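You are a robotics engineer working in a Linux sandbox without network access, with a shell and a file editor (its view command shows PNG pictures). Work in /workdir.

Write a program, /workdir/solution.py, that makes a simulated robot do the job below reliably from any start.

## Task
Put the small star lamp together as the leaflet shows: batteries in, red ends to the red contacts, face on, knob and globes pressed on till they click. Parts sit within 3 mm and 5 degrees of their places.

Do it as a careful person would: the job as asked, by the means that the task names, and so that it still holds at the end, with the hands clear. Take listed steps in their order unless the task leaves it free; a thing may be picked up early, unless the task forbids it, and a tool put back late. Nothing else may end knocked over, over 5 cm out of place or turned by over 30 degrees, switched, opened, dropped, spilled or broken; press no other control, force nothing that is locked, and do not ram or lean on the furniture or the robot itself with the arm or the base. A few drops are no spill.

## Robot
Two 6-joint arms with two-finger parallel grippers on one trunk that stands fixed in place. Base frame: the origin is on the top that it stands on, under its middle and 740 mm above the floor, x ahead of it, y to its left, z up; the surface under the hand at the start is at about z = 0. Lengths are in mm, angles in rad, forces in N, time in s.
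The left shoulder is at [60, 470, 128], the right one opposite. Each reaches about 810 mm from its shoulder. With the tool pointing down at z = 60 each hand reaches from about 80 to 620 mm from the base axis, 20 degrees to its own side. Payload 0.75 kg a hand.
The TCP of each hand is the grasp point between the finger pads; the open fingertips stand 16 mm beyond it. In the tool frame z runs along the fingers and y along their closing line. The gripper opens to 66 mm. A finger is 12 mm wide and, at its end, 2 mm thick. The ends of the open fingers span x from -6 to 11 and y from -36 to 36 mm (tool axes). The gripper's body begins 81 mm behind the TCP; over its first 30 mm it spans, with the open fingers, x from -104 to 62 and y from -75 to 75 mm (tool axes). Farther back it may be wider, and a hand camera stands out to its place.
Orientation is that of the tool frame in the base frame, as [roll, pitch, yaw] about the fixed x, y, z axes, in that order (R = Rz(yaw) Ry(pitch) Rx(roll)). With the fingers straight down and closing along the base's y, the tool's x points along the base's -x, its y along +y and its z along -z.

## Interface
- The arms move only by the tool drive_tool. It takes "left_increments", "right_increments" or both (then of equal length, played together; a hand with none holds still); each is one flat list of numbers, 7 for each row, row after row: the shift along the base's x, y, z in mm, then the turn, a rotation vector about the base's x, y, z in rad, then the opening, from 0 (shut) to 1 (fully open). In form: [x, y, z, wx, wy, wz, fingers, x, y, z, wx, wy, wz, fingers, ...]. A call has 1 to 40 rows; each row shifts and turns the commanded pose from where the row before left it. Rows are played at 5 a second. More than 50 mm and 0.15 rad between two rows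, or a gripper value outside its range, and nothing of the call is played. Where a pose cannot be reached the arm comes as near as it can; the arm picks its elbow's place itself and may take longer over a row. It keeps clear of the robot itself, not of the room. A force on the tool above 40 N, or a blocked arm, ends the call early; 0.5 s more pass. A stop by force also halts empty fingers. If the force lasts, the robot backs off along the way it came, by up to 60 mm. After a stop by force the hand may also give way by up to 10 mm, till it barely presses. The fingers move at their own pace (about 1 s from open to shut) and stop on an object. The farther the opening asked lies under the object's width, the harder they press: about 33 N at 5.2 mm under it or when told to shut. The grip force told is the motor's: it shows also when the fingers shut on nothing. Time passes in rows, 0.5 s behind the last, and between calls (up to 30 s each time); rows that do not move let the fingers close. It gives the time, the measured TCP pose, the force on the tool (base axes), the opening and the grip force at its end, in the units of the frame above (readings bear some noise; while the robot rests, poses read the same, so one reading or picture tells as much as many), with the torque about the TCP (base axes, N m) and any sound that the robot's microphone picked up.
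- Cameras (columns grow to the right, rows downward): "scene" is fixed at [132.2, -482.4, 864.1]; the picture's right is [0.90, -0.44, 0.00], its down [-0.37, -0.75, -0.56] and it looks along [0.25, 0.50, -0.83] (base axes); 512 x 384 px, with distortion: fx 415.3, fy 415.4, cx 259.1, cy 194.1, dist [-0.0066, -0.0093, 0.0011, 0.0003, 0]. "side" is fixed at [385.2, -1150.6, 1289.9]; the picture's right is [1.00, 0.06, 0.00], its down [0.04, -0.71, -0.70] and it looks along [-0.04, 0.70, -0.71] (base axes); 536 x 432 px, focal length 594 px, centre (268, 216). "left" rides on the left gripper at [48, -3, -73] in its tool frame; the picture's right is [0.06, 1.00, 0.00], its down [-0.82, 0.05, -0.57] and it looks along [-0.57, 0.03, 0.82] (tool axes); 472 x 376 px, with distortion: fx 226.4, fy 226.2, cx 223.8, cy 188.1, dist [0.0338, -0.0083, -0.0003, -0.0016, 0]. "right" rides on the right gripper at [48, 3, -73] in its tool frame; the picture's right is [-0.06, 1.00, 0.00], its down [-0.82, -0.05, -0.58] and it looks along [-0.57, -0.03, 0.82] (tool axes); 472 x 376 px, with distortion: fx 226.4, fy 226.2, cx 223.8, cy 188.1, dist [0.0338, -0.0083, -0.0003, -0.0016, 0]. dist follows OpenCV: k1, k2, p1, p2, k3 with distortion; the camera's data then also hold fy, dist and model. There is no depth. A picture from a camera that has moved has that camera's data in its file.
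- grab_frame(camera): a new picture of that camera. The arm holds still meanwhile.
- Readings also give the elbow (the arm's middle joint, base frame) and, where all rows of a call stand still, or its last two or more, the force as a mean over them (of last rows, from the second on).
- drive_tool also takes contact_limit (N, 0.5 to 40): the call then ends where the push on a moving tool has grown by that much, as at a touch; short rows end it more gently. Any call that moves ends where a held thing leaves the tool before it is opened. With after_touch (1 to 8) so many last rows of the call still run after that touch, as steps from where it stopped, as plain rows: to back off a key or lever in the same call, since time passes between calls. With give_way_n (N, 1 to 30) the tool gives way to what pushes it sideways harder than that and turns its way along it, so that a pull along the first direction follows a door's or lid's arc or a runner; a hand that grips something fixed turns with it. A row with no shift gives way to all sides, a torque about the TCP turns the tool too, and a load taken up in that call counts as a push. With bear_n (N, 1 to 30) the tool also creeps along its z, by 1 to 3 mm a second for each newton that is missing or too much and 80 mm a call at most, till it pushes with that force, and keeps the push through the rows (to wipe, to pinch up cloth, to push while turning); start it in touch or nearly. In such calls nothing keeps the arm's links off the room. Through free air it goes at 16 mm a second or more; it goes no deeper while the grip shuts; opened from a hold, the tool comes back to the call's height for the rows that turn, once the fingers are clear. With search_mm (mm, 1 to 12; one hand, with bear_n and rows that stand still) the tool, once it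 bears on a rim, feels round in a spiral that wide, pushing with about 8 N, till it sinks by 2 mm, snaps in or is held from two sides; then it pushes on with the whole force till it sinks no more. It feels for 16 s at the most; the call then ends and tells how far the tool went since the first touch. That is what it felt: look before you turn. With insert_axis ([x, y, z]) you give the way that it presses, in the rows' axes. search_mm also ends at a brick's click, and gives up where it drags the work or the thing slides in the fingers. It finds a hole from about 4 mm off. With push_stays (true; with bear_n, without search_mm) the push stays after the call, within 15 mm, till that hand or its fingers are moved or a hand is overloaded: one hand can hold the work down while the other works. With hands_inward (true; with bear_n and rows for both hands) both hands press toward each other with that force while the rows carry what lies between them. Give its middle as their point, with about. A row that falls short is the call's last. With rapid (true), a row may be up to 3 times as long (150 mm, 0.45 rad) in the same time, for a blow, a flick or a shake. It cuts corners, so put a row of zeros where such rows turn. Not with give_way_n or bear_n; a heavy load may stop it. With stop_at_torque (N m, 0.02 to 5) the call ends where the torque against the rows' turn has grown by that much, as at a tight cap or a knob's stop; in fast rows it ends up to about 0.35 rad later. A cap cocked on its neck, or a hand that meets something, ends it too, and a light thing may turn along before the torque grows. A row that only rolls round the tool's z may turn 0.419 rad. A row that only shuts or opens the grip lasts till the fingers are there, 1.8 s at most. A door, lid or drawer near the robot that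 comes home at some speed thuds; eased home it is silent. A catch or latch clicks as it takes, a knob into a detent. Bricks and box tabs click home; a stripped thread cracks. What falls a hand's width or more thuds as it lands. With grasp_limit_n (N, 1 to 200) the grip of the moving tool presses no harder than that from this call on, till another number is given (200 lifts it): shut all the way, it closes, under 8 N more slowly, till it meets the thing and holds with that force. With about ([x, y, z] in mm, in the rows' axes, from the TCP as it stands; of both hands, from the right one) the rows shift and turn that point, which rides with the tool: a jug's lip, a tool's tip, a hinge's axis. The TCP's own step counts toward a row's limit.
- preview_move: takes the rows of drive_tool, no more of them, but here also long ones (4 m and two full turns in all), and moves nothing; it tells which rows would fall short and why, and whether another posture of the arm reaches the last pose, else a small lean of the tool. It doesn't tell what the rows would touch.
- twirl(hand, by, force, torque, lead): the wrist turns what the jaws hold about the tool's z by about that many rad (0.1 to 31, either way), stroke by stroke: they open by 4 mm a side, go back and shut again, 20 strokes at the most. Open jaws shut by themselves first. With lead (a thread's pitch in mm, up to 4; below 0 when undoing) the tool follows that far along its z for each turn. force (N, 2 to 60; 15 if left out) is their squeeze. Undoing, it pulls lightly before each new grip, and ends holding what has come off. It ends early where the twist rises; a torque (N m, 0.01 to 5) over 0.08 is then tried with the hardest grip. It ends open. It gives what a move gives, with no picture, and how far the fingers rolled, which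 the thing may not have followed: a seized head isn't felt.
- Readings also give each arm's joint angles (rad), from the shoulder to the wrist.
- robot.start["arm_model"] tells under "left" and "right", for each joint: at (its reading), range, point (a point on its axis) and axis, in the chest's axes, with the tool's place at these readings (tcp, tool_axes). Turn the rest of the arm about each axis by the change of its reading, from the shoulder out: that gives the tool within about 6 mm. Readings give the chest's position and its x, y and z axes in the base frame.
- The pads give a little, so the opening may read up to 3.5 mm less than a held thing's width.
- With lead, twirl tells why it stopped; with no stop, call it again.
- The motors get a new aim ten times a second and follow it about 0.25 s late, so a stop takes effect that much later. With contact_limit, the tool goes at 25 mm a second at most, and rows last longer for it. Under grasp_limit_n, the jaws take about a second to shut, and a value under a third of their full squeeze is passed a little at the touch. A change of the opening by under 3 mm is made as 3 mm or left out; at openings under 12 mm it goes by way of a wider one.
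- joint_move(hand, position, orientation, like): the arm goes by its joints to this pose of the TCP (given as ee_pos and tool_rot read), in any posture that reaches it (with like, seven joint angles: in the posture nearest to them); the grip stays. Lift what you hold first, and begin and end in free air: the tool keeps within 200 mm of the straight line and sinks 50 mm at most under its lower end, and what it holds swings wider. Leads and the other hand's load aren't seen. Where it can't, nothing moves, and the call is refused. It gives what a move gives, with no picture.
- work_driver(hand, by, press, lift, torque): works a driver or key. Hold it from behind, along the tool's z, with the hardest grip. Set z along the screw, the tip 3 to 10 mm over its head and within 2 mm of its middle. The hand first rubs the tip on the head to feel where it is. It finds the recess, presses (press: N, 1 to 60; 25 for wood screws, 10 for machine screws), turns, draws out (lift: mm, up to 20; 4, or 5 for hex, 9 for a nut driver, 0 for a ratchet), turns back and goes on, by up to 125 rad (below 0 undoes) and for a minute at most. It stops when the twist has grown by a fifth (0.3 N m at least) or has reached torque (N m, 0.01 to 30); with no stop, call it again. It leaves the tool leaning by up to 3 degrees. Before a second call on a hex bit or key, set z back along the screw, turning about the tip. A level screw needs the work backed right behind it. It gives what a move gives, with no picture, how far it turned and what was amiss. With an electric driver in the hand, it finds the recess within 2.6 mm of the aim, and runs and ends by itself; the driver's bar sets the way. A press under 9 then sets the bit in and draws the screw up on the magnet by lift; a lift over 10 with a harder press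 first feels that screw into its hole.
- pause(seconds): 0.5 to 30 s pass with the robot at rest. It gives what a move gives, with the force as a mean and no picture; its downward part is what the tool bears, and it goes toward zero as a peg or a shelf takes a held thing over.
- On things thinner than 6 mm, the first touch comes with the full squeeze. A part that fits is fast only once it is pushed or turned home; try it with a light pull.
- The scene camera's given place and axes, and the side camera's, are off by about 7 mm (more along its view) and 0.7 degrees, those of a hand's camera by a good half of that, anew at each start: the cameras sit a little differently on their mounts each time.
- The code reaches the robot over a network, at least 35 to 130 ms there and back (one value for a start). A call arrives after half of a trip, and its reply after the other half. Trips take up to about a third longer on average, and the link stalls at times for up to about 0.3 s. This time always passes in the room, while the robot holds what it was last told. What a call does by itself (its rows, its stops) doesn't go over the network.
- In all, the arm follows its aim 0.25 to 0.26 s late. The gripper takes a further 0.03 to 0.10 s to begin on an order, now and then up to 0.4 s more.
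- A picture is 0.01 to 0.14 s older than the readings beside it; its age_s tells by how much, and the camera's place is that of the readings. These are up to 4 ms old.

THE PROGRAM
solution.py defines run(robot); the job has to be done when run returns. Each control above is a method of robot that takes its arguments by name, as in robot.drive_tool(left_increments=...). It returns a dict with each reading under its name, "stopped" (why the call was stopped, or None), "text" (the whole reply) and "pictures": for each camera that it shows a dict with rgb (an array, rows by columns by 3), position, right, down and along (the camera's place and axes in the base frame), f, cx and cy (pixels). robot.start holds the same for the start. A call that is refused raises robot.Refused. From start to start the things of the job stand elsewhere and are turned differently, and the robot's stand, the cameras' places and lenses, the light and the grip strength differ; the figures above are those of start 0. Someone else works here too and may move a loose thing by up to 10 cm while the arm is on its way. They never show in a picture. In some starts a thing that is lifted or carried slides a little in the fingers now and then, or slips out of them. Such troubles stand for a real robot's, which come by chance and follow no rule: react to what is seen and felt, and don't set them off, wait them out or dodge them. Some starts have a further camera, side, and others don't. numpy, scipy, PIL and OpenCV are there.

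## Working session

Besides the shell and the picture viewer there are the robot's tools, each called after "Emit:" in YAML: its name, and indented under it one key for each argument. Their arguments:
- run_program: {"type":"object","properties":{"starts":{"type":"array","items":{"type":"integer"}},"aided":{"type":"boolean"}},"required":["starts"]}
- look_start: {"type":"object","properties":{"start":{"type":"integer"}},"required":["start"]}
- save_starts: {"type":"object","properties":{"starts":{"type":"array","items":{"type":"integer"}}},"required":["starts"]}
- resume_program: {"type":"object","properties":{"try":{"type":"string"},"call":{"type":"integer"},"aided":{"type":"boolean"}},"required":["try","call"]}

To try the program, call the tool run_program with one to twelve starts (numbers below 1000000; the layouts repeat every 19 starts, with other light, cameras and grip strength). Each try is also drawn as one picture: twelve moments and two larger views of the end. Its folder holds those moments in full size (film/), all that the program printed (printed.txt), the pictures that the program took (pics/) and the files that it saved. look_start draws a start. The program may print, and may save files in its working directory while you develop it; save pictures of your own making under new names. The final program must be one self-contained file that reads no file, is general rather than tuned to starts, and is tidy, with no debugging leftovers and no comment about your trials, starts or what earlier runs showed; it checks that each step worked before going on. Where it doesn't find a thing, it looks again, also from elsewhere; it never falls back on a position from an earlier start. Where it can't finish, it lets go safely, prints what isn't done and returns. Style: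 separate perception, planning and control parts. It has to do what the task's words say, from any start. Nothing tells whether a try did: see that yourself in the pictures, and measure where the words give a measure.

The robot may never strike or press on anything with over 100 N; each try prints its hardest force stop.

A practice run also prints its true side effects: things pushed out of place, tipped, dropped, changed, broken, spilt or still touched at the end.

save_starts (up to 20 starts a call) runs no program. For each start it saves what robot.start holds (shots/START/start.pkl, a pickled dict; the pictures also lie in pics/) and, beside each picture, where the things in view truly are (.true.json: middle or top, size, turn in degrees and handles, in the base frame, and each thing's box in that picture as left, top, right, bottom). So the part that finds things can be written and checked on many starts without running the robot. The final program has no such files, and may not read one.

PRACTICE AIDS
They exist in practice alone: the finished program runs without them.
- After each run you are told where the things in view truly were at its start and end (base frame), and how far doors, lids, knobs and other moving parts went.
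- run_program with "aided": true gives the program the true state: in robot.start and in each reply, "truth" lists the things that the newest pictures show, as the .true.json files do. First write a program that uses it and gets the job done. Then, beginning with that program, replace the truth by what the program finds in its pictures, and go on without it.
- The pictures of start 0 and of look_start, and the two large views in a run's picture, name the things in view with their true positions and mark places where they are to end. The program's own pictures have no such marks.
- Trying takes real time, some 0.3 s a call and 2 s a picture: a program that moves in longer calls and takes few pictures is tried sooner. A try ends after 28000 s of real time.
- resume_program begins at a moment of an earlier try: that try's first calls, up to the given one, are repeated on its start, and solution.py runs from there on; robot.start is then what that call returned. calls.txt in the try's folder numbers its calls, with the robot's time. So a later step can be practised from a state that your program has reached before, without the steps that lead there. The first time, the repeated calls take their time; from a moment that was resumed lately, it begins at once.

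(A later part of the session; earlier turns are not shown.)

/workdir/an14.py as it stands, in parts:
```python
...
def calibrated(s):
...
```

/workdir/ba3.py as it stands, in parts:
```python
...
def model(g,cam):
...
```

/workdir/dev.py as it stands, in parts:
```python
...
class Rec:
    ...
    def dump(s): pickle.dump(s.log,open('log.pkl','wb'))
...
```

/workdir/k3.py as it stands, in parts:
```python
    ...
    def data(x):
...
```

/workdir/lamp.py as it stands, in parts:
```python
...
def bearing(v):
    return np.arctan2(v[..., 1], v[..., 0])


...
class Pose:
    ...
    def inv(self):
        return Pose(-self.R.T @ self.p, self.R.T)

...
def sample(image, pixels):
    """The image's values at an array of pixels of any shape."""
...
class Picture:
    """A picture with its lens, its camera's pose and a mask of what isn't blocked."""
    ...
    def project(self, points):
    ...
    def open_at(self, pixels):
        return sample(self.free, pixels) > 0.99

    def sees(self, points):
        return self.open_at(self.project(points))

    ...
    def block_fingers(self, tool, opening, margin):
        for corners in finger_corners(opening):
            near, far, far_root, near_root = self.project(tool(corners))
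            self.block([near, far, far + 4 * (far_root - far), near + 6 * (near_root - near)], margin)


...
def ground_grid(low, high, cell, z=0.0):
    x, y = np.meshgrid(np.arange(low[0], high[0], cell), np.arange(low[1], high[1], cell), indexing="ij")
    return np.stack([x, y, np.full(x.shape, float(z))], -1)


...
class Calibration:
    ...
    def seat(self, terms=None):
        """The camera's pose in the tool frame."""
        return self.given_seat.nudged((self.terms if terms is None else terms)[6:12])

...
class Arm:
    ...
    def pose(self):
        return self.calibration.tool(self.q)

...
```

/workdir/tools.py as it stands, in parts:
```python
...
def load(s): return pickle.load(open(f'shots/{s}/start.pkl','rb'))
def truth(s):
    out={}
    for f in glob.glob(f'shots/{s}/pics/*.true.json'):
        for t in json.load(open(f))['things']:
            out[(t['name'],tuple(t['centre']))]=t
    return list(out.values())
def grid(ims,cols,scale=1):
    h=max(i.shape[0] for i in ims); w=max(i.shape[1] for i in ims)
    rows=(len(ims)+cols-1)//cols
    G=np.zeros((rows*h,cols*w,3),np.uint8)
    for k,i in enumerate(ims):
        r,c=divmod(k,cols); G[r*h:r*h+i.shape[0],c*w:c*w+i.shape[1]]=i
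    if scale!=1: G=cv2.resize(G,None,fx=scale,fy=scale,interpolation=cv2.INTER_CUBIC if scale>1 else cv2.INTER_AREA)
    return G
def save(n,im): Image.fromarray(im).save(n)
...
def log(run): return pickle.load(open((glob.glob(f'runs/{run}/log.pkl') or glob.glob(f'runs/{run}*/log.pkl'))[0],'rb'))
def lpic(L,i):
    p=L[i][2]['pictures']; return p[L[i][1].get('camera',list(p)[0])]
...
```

View /workdir/v/a.png

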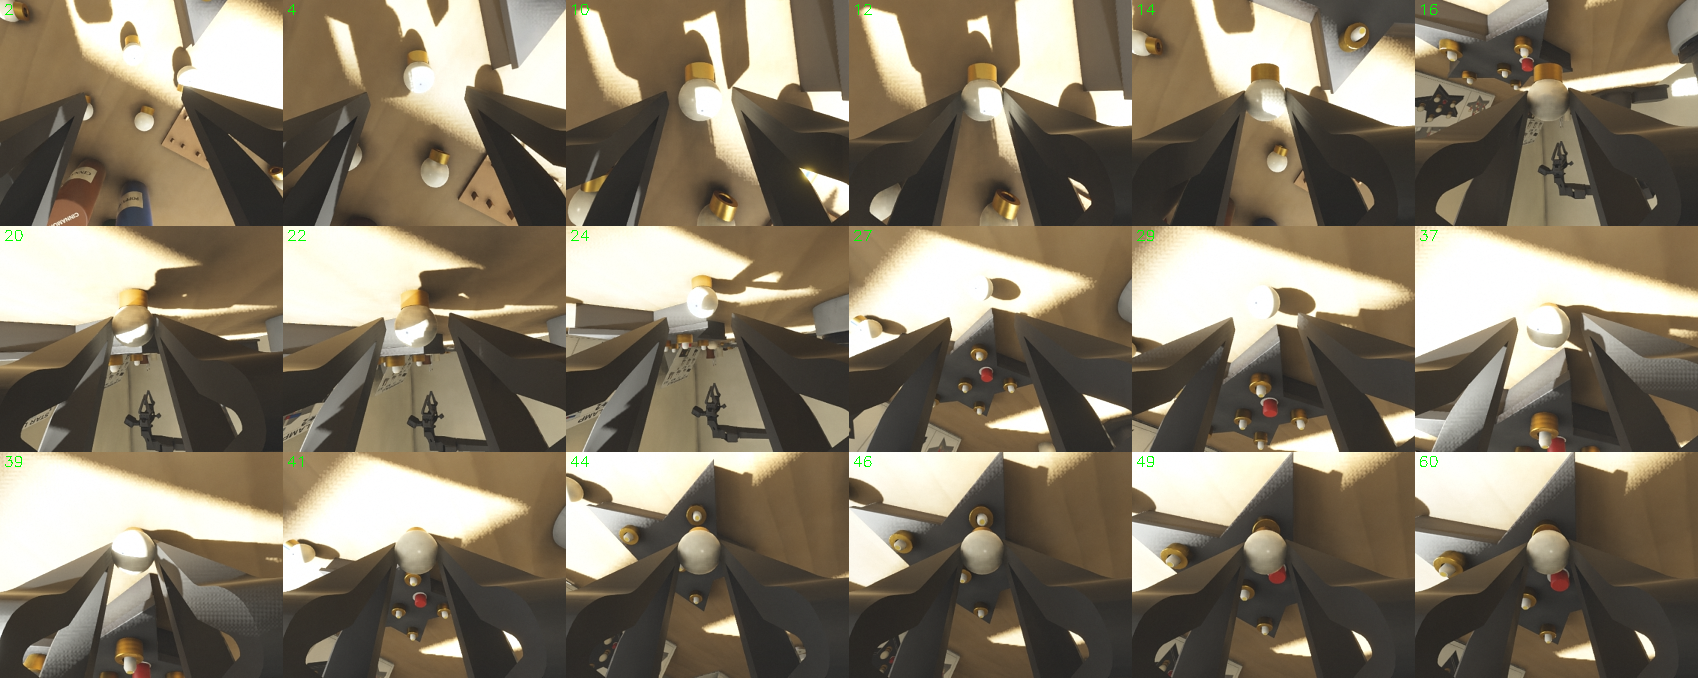

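```bash
cd /workdir && cat > an22.py <<'EOF'
from tools import *
import numpy as np
P=('battery','lamp globe','dimmer knob')
for s in range(19):
    T=truth(s); g=lambda n:[t for t in T if t['name']==n]
    c=g('star lamp case'); l=g('leaflet'); card=g('battery card'); parts=[t for t in T if t['name'] in P]
    print(s,'case',c[0]['centre'][:2] if c else None,'leaf',[(t['centre'][:2],t['yaw']) for t in l],'plate',[t['centre'][:2] for t in g('star face plate')],len(parts))
    yc=c[0]['centre'][1] if c else None
    for t in parts:
        p=np.array(t['centre']); notes=[]
        if l:
            lc=np.array(l[0]['centre']); d=np.hypot(max(lc[0]-96-p[0],0),max(abs(p[1]-lc[1])-210,0))
            if d<75: notes.append('leaf %d'%d)
        if yc is not None:
            d=min(np.hypot(p[0]-x,p[1]-(yc-355))-24 for x in(228,308,388))
            if d<50: notes.append('tin %d'%d)
            d=np.hypot(max(abs(p[0]-426)-42,0),max(abs(p[1]-(yc-225))-35,0))
            if d<(35 if t['name']=='battery' else 22): notes.append('card %d'%d)
        if np.hypot(*p[:2])<170: notes.append('pole %d'%np.hypot(*p[:2]))
        d=np.hypot(p[0]-60,p[1]+470)
        if d<200 or d>570: notes.append('shoulder %d'%d)
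        d=min(np.linalg.norm(p-o['centre']) for o in parts if o is not t)
        if d<48: notes.append('nbr %d'%d)
        if t['name']!='lamp globe' and (p[2]!=7 or t['tilt']!=0): notes.append('z%d tilt%d'%(p[2],t['tilt']))
        if notes: print('     ',t['name'][-6:],p[:2].astype(int),int(t['yaw']),*notes)
L=log('012_start0'); print([k for k in L[59][2]]); print(L[59][2].get('heard'))
EOF
python3 an22.py
```

```text
0 case [315.0, -30.0] leaf [([631.0, 20.0], -90.0)] plate [[348.0, 253.0]] 9
      attery [ 467 -183] -55 leaf 68
       globe [ 566 -246] 72 leaf 56
      r knob [ 515 -256] -99 leaf 68
1 case [315.0, 70.0] leaf [([628.0, 129.0], -90.0)] plate [[318.0, 358.0]] 9
      attery [ 576 -203] -178 shoulder 580
      attery [ 359 -174] -121 card 25
       globe [ 566 -152] -173 leaf 71 shoulder 597
2 case None leaf [] plate [[348.0, 253.0]] 9
3 case [315.0, 70.0] leaf [] plate [[377.0, 347.0]] 9
      attery [ 521 -112] -48 shoulder 583
       globe [ 95 -84] 153 pole 126
       globe [ 312 -217] 134 tin 44
4 case [315.0, -30.0] leaf [] plate [[303.0, 268.0]] 9
5 case [315.0, 70.0] leaf [] plate [[287.0, 348.0]] 9
      attery [109 -89] -57 pole 140
       globe [   5 -108] -58 pole 108
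6 case None leaf [] plate [[314.0, 252.0]] 9
      attery [ 455 -279] 175 z7 tilt102
7 case [315.0, -30.0] leaf [] plate [[262.0, 252.0]] 9
      attery [ 493 -217] -28 card 25
       globe [ 339 -319] -94 tin 48
8 case None leaf [] plate [[202.0, 265.0]] 9
      attery [ 365 -253] 75 z11 tilt0
       globe [  38 -274] -49 shoulder 197
9 case None leaf [] plate [[280.0, 347.0]] 9
      attery [455 -73] 90 nbr 39
       globe [133 -95] 157 pole 163
       globe [ 75 -99] -71 pole 124
      r knob [494 -80] -25 shoulder 583 nbr 39
10 case [315.0, -30.0] leaf [] plate [[291.0, 266.0]] 9
11 case [315.0, -30.0] leaf [] plate [[341.0, 259.0]] 9
      attery [ 332 -320] -1 tin 45
12 case [315.0, -30.0] leaf [] plate [[234.0, 239.0]] 9
       globe [  85 -337] -180 shoulder 135
       globe [ 317 -320] -173 tin 41
13 case [315.0, -30.0] leaf [([598.0, 31.0], -95.0)] plate [[211.0, 254.0]] 9
      attery [ 603 -249] -162 leaf 70 shoulder 586
      attery [ 528 -248] 33 leaf 69
       globe [ 127 -264] 10 nbr 46
      r knob [ 141 -220] -171 nbr 46
14 case [315.0, -30.0] leaf [] plate [[348.0, 252.0]] 9
       globe [ 134 -316] -34 shoulder 170
15 case [315.0, 20.0] leaf [] plate [[268.0, 314.0]] 9
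16 case [315.0, 120.0] leaf [] plate [[348.0, 403.0]] 9
      attery [130 -62] -110 pole 144
       globe [  41 -149] 79 pole 154
       globe [ 549 -100] 55 shoulder 613
17 case [315.0, 70.0] leaf [] plate [[319.0, 353.0]] 9
      attery [ 514 -144] -107 z7 tilt7
      attery [ 571 -136] -177 shoulder 610
       globe [  74 -100] 74 pole 124
18 case [315.0, -30.0] leaf [] plate [[324.0, 253.0]] 9
      attery [ 503 -264] 101 nbr 34 z7 tilt95
      attery [ 536 -254] 50 nbr 34
       globe [ 114 -296] 119 shoulder 182
['stopped', 'text', 'time_s', 'left_ee_pos', 'left_tool_rot', 'left_force', 'left_mean force', 'left_moment', 'left_gripper_width', 'left_gripper_force', 'left_joint angles', 'left_elbow', 'right_ee_pos', 'right_tool_rot', 'right_force', 'right_mean force', 'right_moment', 'right_gripper_width', 'right_gripper_force', 'right_joint angles', 'right_elbow', "right joints allow a turn about the tool's z of", 'chest position', 'chest axes', 'heard', 'truth', 'pictures']
snap
```

```bash
cd /workdir && cat an14.py && cat runs/006_start0/solution.py | head -40 && python3 -c "
from tools import *
for s in (8,17,18,6):
    print(s,[(t['name'],t['centre'],t['size'],t['yaw'],t['tilt']) for t in truth(s) if 'battery' in t['name']])
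"
```

```text
from an6 import *
Xs=pickle.load(open('an7.pkl','rb'))
def calibrated(s):
    L,K,V,T=views('006_start%d'%s); x=Xs[s]; C=A[s][3]; fix=level_pose(C[0],C[1],0)@level_pose(x[0],x[1],x[2],x[3]).inv()
    for v in V:
        y=x[4+24*(v['side']=='left'):][:24]; k=K[v['side']]; q=k.inverse(v['tool'].p,v['tool'].R)
        t=k.forward(q+y[:6]+y[12:18]*k.levers(q)); t=Pose(turn(y[21:24])@(t.p-k.shoulder)+k.shoulder+y[18:21],turn(y[21:24])@t.R)
        v['pic'].pose=fix@t@nominal(v['side']).nudged(y[6:12])
    things={}
    for r in L:
        for t in r[2].get('truth',[]): things[(t['name'],tuple(t['centre']))]=t
    return V,list(things.values())
if __name__=='__main__':
  ims=[]
  for s in [0,2,8,13,15,18]:
    V,TH=calibrated(s); row=[]
    for t in TH:
        if t['name'] not in('lamp globe','dimmer knob','battery'): continue
        c=np.array(t['centre']); W=[v for v in V if v['pic'].sees(v['pic'].project(c+np.array([[0,0,0],[20,0,0],[-20,0,0],[0,20,0],[0,-20,0.]]))).all() and (c-v['pic'].pose.p)@v['pic'].pose.R[:,2]>50]
        pic=min(W,key=lambda v:np.linalg.norm(v['pic'].pose.p-c)/unit(v['pic'].pose.p-c)[2]**2)['pic']
        o,_=ortho(pic,pic.rgb,c[2],[c[0]-35,c[0]+35,c[1]-35,c[1]+35],.4); o=o.astype(np.uint8)[:175,:175].copy(); cv2.circle(o,(87,87),1,(0,255,0),-1); row.append(o)
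    ims+=(row+[row[0]*0]*9)[:9]
  save('v/a.png',grid(ims,9))
import sys,pickle; sys.path.insert(0,'/workdir'); sys.path.insert(0,'/workdir/src')
from a_base import *
from dev import Rec
class A:
    def __init__(s,robot,side):
        s.r=robot; s.side=side; s.k=Kinematics(robot.start['arm_model'][side],np.array(robot.start['chest position'])); s.last=robot.start; s.cmd=s.read(); s.g=1.
    def read(s): return Pose(np.array(s.last[s.side+'_ee_pos']),Rotation.from_euler('xyz',s.last[s.side+'_tool_rot']).as_matrix())
    def ok(s,p,R): return s.k.slack(s.k.inverse(np.array(p,float),R))>0
    def go(s,p,R,g=None,pic=True):
        if g is not None: s.g=g
        p=np.array(p,float); q1=s.k.inverse(p,R); q0=s.k.inverse(s.cmd.p,s.cmd.R)
        if s.k.slack(q1)<-0.2: print('skip',p); return
        n=2
        while True:
            P=[]
            for t in np.linspace(0,1,n+1):
                f=s.k.forward(q0+(q1-q0)*t); f.p=s.cmd.p+(p-s.cmd.p)*t if 0 else f.p; P.append(f)
            P[0]=s.cmd
            st=np.array([a.step_to(b) for a,b in zip(P,P[1:])])
            if np.linalg.norm(st[:,:3],axis=1).max()<45 and np.linalg.norm(st[:,3:],axis=1).max()<.145: break
            n+=1
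        rows=[list(r)+[s.g] for r in st]+[[0]*6+[s.g]]*2
        while rows:
            s.last=s.r.drive_tool(**{s.side+'_increments':[float(x) for r in rows[:40] for x in r]}); rows=rows[40:]
        s.cmd=P[-1]
        if s.last['stopped'] or 'reach' in s.last['text']: print(s.side,p,s.last['stopped'],[l for l in s.last['text'].split('\n') if 'reach' in l]); s.cmd=s.read()
        if pic: s.r.grab_frame(camera=s.side)
def run(robot):
    robot=Rec(robot)
    try: main(robot)
    finally: robot.dump()
def main(robot):
    L=A(robot,'left'); R=A(robot,'right'); rng=np.random.default_rng(1)
    L.go([300,450,250],DOWN,pic=False)
    for x,y,z,yaw,pit in [(250,-50,240,45,-5),(300,-130,250,0,-10),(400,-200,250,0,-5),(450,-330,230,30,-10),(300,-330,250,30,-20),(150,-300,250,30,-20),(170,-150,250,-30,-15),(170,-200,250,180,-10),(380,-150,230,-90,-10),(480,-280,200,90,0),(260,-200,150,0,-10),(430,-230,150,0,-10),(130,-220,150,0,-20)]:
        R.go([x,y,z],tool_axes(yaw*DEG,pit*DEG))
    R.go([250,-200,240],DOWN,pic=False)
    T={t['name']:t for r in robot.log for t in r[2].get('truth',[])}
    C=np.array(T['star lamp case']['centre'])*[1,1,0]-[12,0,0]; F=np.array(T['star face plate']['centre'])*[1,1,0]
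    def orbit(a,C,n,zmin):
8 [('battery', [522.0, -311.0, 7.0], [50.0, 14.0, 14.0], 61.0, 0), ('battery', [365.0, -253.0, 11.0], [50.0, 14.0, 14.0], 75.0, 0)]
17 [('battery', [514.0, -144.0, 7.0], [50.0, 14.0, 14.0], -107.0, 7), ('battery', [571.0, -136.0, 7.0], [50.0, 14.0, 14.0], -177.0, 0), ('battery card', [426.0, -155.0, 6.0], [70.0, 84.0, 12.0], -90.0, 0)]
18 [('battery', [503.0, -264.0, 7.0], [50.0, 14.0, 14.0], 101.0, 95), ('battery', [536.0, -254.0, 7.0], [50.0, 14.0, 14.0], 50.0, 0)]
6 [('battery', [455.0, -279.0, 7.0], [50.0, 14.0, 14.0], 175.0, 102), ('battery', [517.0, -336.0, 7.0], [50.0, 14.0, 14.0], 97.0, 0)]
```

```bash
cd /workdir && cat > data6.py <<'EOF'
# dev: calibrated pictures of run 006 as plain data
import pickle,sys
from an14 import *
for s in [0,1,2,5,6,8,11,13,15,16,17,18]:
    V,TH=calibrated(s); L=log('006_start%d'%s)
    out=[dict(side=v['side'],data=lpic(L,v['i']),p=v['pic'].pose.p,R=v['pic'].pose.R) for v in V]
    pickle.dump((out,TH),open('d6_%d.pkl'%s,'wb'))
EOF
sed -n 1,25p an6.py; python3 data6.py; ls d6_*
```

```text
import os; os.environ['OMP_NUM_THREADS']='1'; os.environ['OPENBLAS_NUM_THREADS']='1'
from an1 import *
A=pickle.load(open('an5.pkl','rb'))
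def nominal(side):
    s=1 if side=='right' else -1
    U,_,V=np.linalg.svd(np.array([[-.06*s,-.82,-.572],[1,-.05*s,-.03*s],[0,-.572,.82]])); return Pose(np.array([48,3.*s,-73]),U@V)
def cal(s,mode,src='pose',show=False):
    K,V,T,C=A[s]; W=[v for v in V if v['fit']]
    for v in W:
        k=K[v['side']]; v['qp']=k.inverse(v['tool'].p,v['tool'].R); qj=v['q']*([1]*6 if v['side']=='right' else [-1,1,1,-1,1,-1]); J=k.jacobian(qj)/np.r_[[.3]*3,[.001]*3][:,None]; Wt=np.eye(6)/(src*DEG)**2 if not isinstance(src,str) else 0; v['qq']=v['qp'] if src=='pose' else qj if src=='q' else qj+np.linalg.solve(J.T@J+Wt,J.T@J@wrap(v['qp']-qj)); v['lev']=k.levers(v['qq'])
        v['S']=np.linalg.cholesky(np.linalg.inv(np.linalg.inv(v['fit']['H'])*.4**2+np.diag(np.array([.2]*3+[.001]*3)**2))).T
    n=24; sig=np.r_[[.05]*6,[5]*3,[.01]*3,[.02 if 'g' in mode else 1e-6]*6,[3 if 'b' in mode else 1e-4]*3,[.01 if 'b' in mode else 1e-6]*3]
    def err(x,v):
        y=x[4+n*(v['side']=='left'):][:n]; k=K[v['side']]; lamp=level_pose(x[0],x[1],x[2],x[3])
        t=k.forward(v['qq']+y[:6]+y[12:18]*v['lev']); t=Pose(turn(y[21:24])@(t.p-k.shoulder)+k.shoulder+y[18:21],turn(y[21:24])@t.R)
        return v['fit']['pose'].step_to(lamp.inv()@t@nominal(v['side']).nudged(y[6:12]))
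    f=lambda x: np.r_[np.concatenate([v['S']@err(x,v) for v in W]),x[4:]/np.r_[sig,sig],x[3]/2]
    x=np.r_[C[:2],0,0,np.zeros(2*n)]; sc=np.r_[1,1,.01,1,sig,sig]
    for it in range(4):
        r=f(x); J=np.stack([(f(x+np.eye(len(x))[i]*sc[i]*1e-3)-r)*1e3 for i in range(len(x))],1); w=np.ones(len(r))
        if it>1: w[:6*len(W)]=1/(1+(r[:6*len(W)]/3)**2)
        x=x-sc*np.linalg.solve(J.T@(J*w[:,None]),J.T@(w*r))
    r=f(x)[:6*len(W)]; E=np.array([err(x,v) for v in W])
    # error at a point 100 mm in front of the camera
    D=np.array([e[:3]+np.cross(e[3:],v['fit']['pose'].R[:,2]*np.linalg.norm(v['fit']['pose'].p)) for e,v in zip(E,W)])
d6_0.pkl
d6_1.pkl
d6_11.pkl
d6_13.pkl
d6_15.pkl
d6_16.pkl
d6_17.pkl
d6_18.pkl
d6_2.pkl
d6_5.pkl
d6_6.pkl
d6_8.pkl
```

```bash
cd /workdir && cat > d6.py <<'EOF'
from stage import *
from tools import *
import time
S6=[0,1,2,5,6,8,11,13,15,16,17,18]
def load6(s):
    V,TH=pickle.load(open('d6_%d.pkl'%s,'rb')); out=[]
    for v in V:
        p=Picture(v['data'],Pose(v['p'],v['R'])); sg=1 if v['side']=='right' else -1
        U,_,W=np.linalg.svd(np.array([[-.06*sg,-.82,-.572],[1,-.05*sg,-.03*sg],[0,-.572,.82]])); seat=Pose(np.array([48,3.*sg,-73]),U@W)
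        p.block_fingers(p.pose@seat.inv(),66,20); p.side=v['side']; out.append(p)
    return out,TH
EOF
cat > an23.py <<'EOF'
from d6 import *
ims=[]
for s,c in ((8,(365,-253,7)),(17,(530,-144,7)),(18,(515,-260,7)),(6,(455,-279,7)),(9,None),(5,(5,-108,13)),(13,(570,-249,7)),(16,(549,-100,13))):
    if c is None: continue
    P,TH=load6(s); c=np.array(c,float)
    W=sorted([p for p in P if p.sees(c+np.array([[30,30,0],[-30,-30,0],[30,-30,0],[-30,30,0]])).all()],key=lambda p:np.linalg.norm(p.pose.p-c))
    for p in W[:3]:
        u,v=p.project(c).round().astype(int); a=np.pad(p.data['rgb'],((100,100),(100,100),(0,0)))[v+10:v+190,u+10:u+190]
        a=cv2.resize(a,None,fx=1.5,fy=1.5,interpolation=cv2.INTER_CUBIC); cv2.putText(a,str(s),(3,14),0,.5,(0,255,0)); ims.append(a)
save('v/a.png',grid(ims,6))
EOF
python3 an23.py
```

```text
(no output)
```

View /workdir/v/a.png

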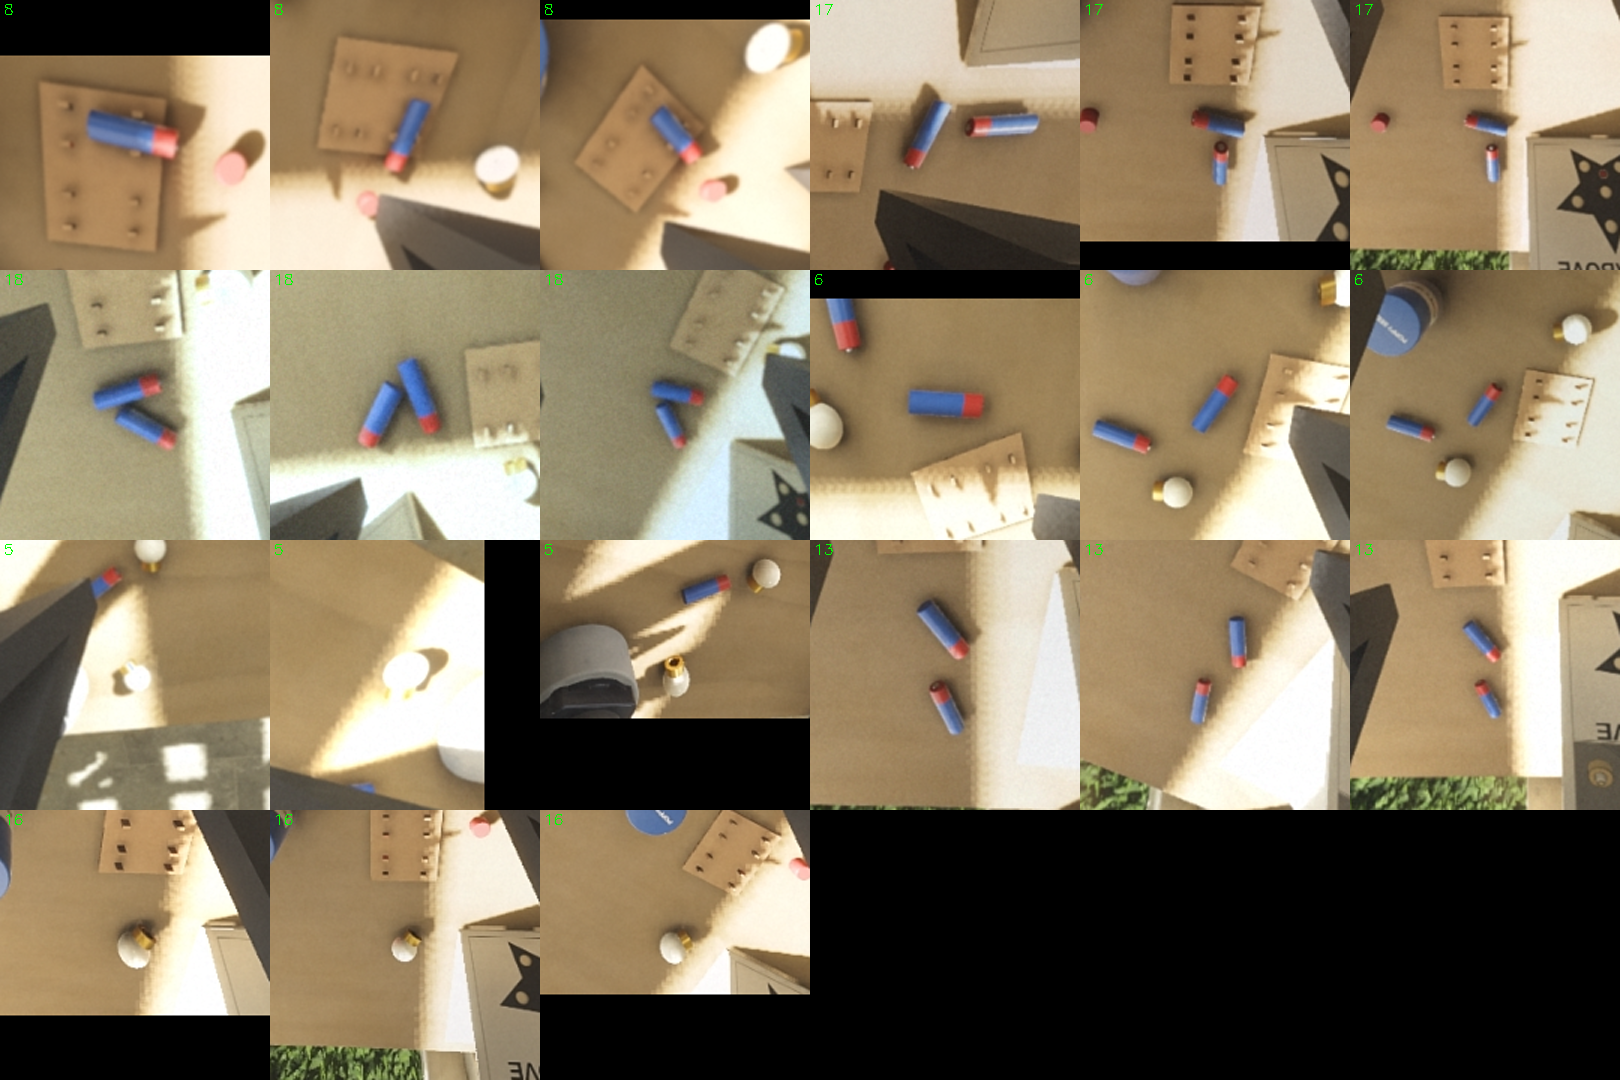

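```bash
cd /workdir && cat > an24.py <<'EOF'
from d6 import *
def chroma(rgb):
    l=np.log(rgb+8); return np.stack([l[...,0]-l[...,1],l[...,2]-l[...,1]],-1)
def table_model(pics):
    g=ground_grid((30,-450),(600,450),6); c=[]
    for p in pics:
        px=p.project(g); c.append(sample(p.soft,px[p.open_at(px)]))
    c=np.vstack(c); ch=chroma(c); level=c.mean(1)
    keep=(ch[:,0]-ch[:,1]>0.5*np.percentile((ch[:,0]-ch[:,1])[level<170],70))|(level>170)
    levels=np.arange(40,256,12.); out=[]
    for l in levels:
        m=keep&(np.abs(level-l)<10)
        out.append(np.median(ch[m],0) if m.sum()>50 else [np.nan]*2)
    out=np.array(out); ok=~np.isnan(out[:,0]); return levels[ok],out[ok]
def tint(p,model):
    level=p.soft.mean(-1); return (chroma(p.soft)-np.stack([np.interp(level,model[0],model[1][:,k]) for k in(0,1)],-1)).astype(np.float32)
if __name__=='__main__':
  ims=[]
  for s in (0,18,8,13):
    P,TH=load6(s); P=[p for p in P if p.side=='right'][:13]
    for p in P: p.soft=cv2.GaussianBlur(p.rgb,(0,0),1)
    m=table_model(P); np.set_printoptions(precision=2); print(s,m[1][::3].T)
    for k in (2,4):
        p=P[k]; t=tint(p,m); ims.append(p.data['rgb']); ims.append(np.clip(np.dstack([128+600*t[...,0],128+0*t[...,0],128+400*t[...,1]]),0,255).astype(np.uint8))
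  save('v/a.png',grid(ims,4,.85))
EOF
python3 an24.py
```

```text
0 [[ 0.15  0.2   0.18  0.16  0.09  0.05]
 [-0.2  -0.33 -0.36 -0.32 -0.2  -0.14]]
18 [[ 0.12  0.09  0.08  0.05 -0.02 -0.04]
 [-0.15 -0.26 -0.29 -0.24 -0.14 -0.07]]
8 [[ 0.19  0.24  0.21  0.19  0.12  0.08]
 [-0.21 -0.37 -0.37 -0.33 -0.21 -0.11]]
13 [[ 0.16  0.22  0.19  0.16  0.1   0.04]
 [-0.19 -0.33 -0.34 -0.29 -0.21 -0.09]]
```

View /workdir/v/a.png

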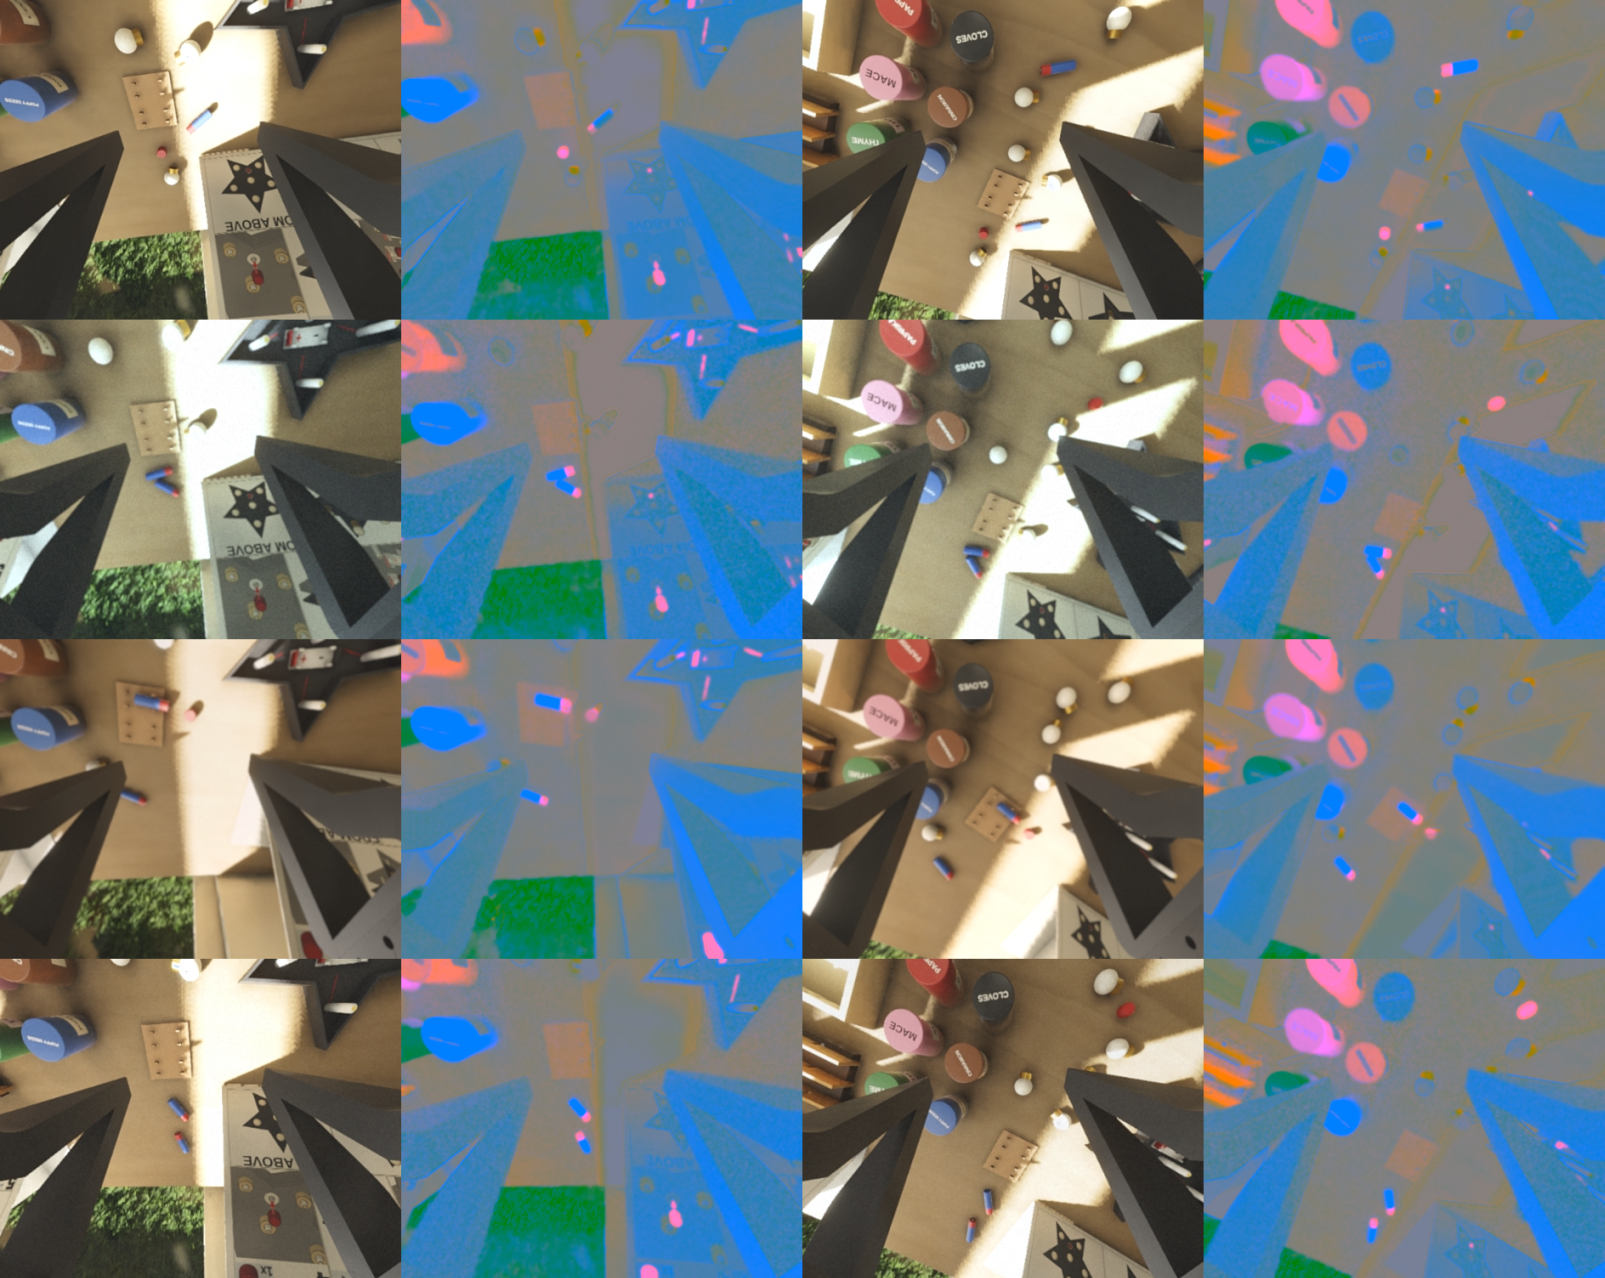

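```bash
cd /workdir && cat > an25.py <<'EOF'
from an24 import *
CELL=8; LOW=np.array([-120,-640,4.]); N=(104,160,36)
vox=LOW+CELL*np.stack(np.meshgrid(*[np.arange(n) for n in N],indexing='ij'),-1).astype(np.float32)
def carve(P):
    votes=np.zeros(N,np.float32); seen=np.zeros(N,np.float32)
    for p in P:
        t=p.tint; table=((t[...,1]-t[...,0]<.11)&(np.abs(t[...,0]-.03)<.13)&(t[...,1]>-.22)).astype(np.float32)
        table=cv2.erode(table,np.ones((3,3)))
        px=p.project(vox); ok=p.open_at(px)
        d=vox-p.pose.p; hit=p.pose.p[:2]+d[...,:2]*(p.pose.p[2]/np.maximum(-d[...,2:],1)); ok&=(d[...,2]<-20)&(-d[...,2]>.7*np.hypot(d[...,0],d[...,1]))
        seen+=ok; votes+=ok*(sample(table,px)>.5)
    return votes,seen
ims=[]
for s in (0,18,8,13,5,16):
    P,TH=load6(s); t0=time.time()
    for side in('left','right'):
        Q=[p for p in P if p.side==side]
        for p in Q: p.soft=cv2.GaussianBlur(p.rgb,(0,0),1)
        m=table_model(Q)
        for p in Q: p.tint=tint(p,m)
    votes,seen=carve(P); occ=(votes<1)|(votes<.15*seen)
    col=np.cumprod(occ,2).sum(2)*CELL
    print(s,len(P),time.time()-t0)
    for H in (col,np.where(occ[:,:,12],np.where(seen[:,:,12]>0,250,120),0)):
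        a=cv2.applyColorMap(np.clip(H*.88,0,255).astype(np.uint8),cv2.COLORMAP_TURBO)[::-1,::-1,::-1]; a=cv2.resize(np.ascontiguousarray(a),None,fx=3,fy=3,interpolation=0)
        for t in TH:
            i,j=(np.array(N[:2])-.5-(np.array(t['centre'][:2])-LOW[:2])/CELL)*3; cv2.circle(a,(int(j),int(i)),9 if 'tin' in t['name'] else 2,(255,255,255),1)
        ims.append(a)
save('v/a.png',grid(ims,4,.85))
EOF
python3 an25.py
```

```text
0 52 6.360612869262695
18 52 5.771750211715698
8 52 4.764116048812866
13 52 4.574530839920044
5 52 4.793879270553589
16 52 4.98489785194397
```

View /workdir/v/a.png

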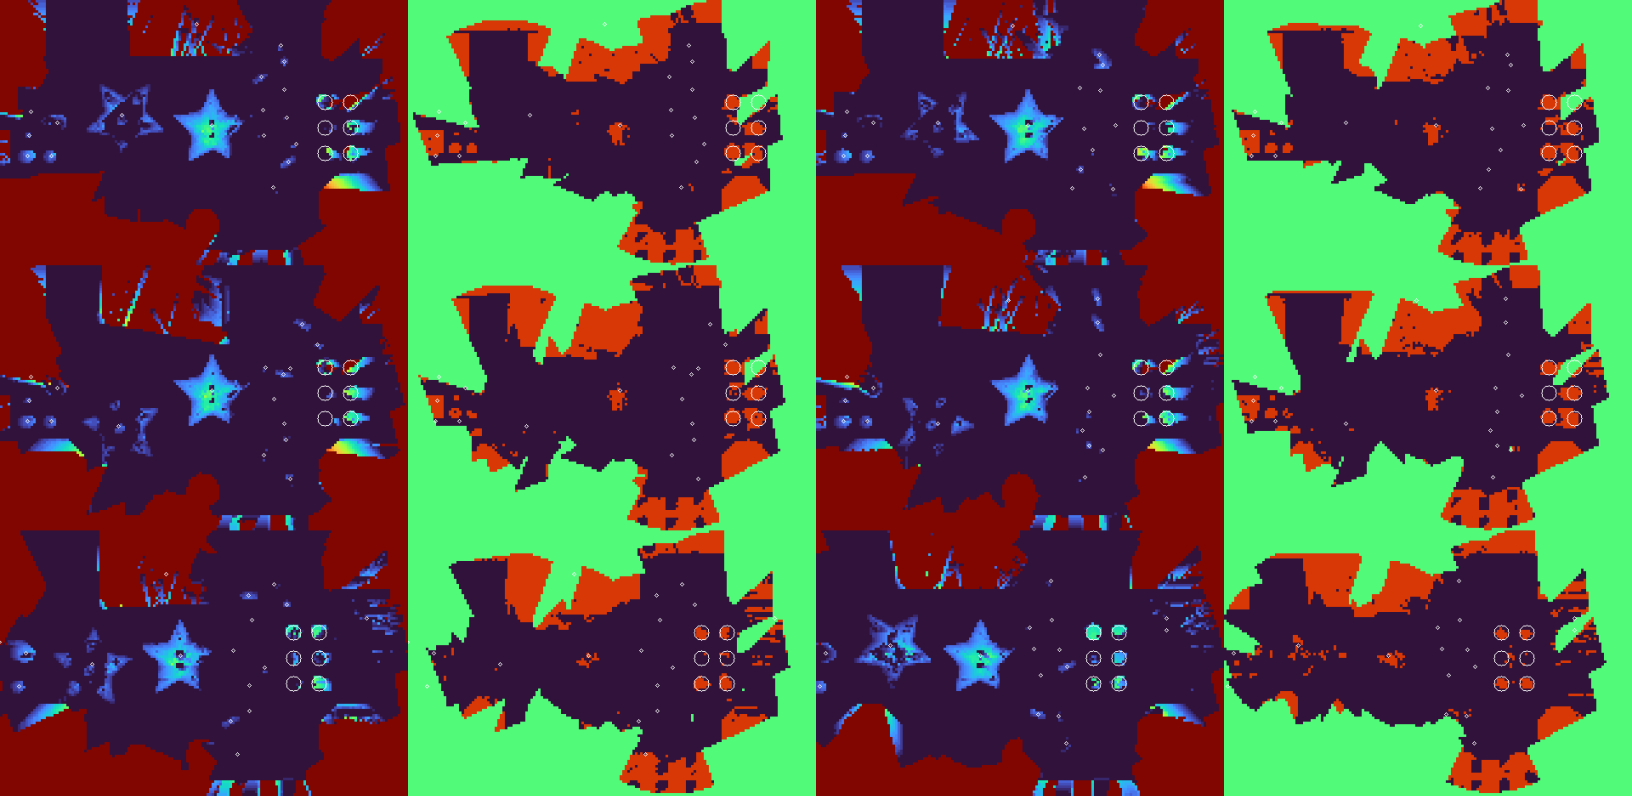

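```bash
cd /workdir && cat > an26.py <<'EOF'
from an24 import *
def prep(s):
    P,TH=load6(s); P=[p for p in P if p.side=='right'][:13]
    for p in P: p.soft=cv2.GaussianBlur(p.rgb,(0,0),.7)
    m=table_model(P)
    for p in P: p.tint=tint(p,m); p.paint=np.dstack([p.tint,np.log(p.soft.mean(-1)+8)]).astype(np.float32)
    return P[:10],TH
CELL=1.5
def views(P,pts):
    for p in P:
        px=p.project(pts); d=p.pose.p-pts; r=np.linalg.norm(d,axis=-1)
        yield sample(p.paint,px),(p.open_at(px)*np.clip(d[...,2]/r,0,1)**8*(250/r)**2).astype(np.float32)
if __name__=='__main__':
  ims=[]
  for s in (0,18,8,16):
    P,TH=prep(s); yc=[t for t in TH if 'case' in t['name']][0]['centre'][1]
    pts=ground_grid((-20,yc-400),(660,yc-100),CELL,13.5); W=1e-3; M=0; O=0
    for a,w in views(P,pts):
        w=cv2.erode(w,np.ones((3,3))); M=M+a*w[...,None]; W=W+w
        gx,gy=(cv2.Sobel(a,-1,*k)/8*np.float32([.7,.7,1]) for k in((0,1),(1,0)))
        o=((gx+1j*gy)**2).sum(-1); O=O+w*o/(np.abs(o)+.03**2)
    M/=W[...,None]; O/=W
    k=ground_grid((-21,-21),(21.1,21.1),CELL); r=np.hypot(k[...,0],k[...,1]); K=np.exp(-((r-14.3)/1.2)**2/2); K=K/K.sum()*np.exp(2j*bearing(k))
    S=cv2.filter2D(O.real,-1,K.real)+cv2.filter2D(O.imag,-1,K.imag)
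    f=lambda a:np.ascontiguousarray(np.clip(a,0,255).astype(np.uint8).transpose(1,0,2))
    ims+=[f(np.dstack([128+400*M[...,0],(M[...,2]-4)*160,128+300*M[...,1]])),f(np.dstack([np.abs(O)*255]*3)),f(np.dstack([S*400]*3))]
  save('v/a.png',grid(ims,3,1.2))
EOF
python3 an26.py
```

```text
(no output)
```

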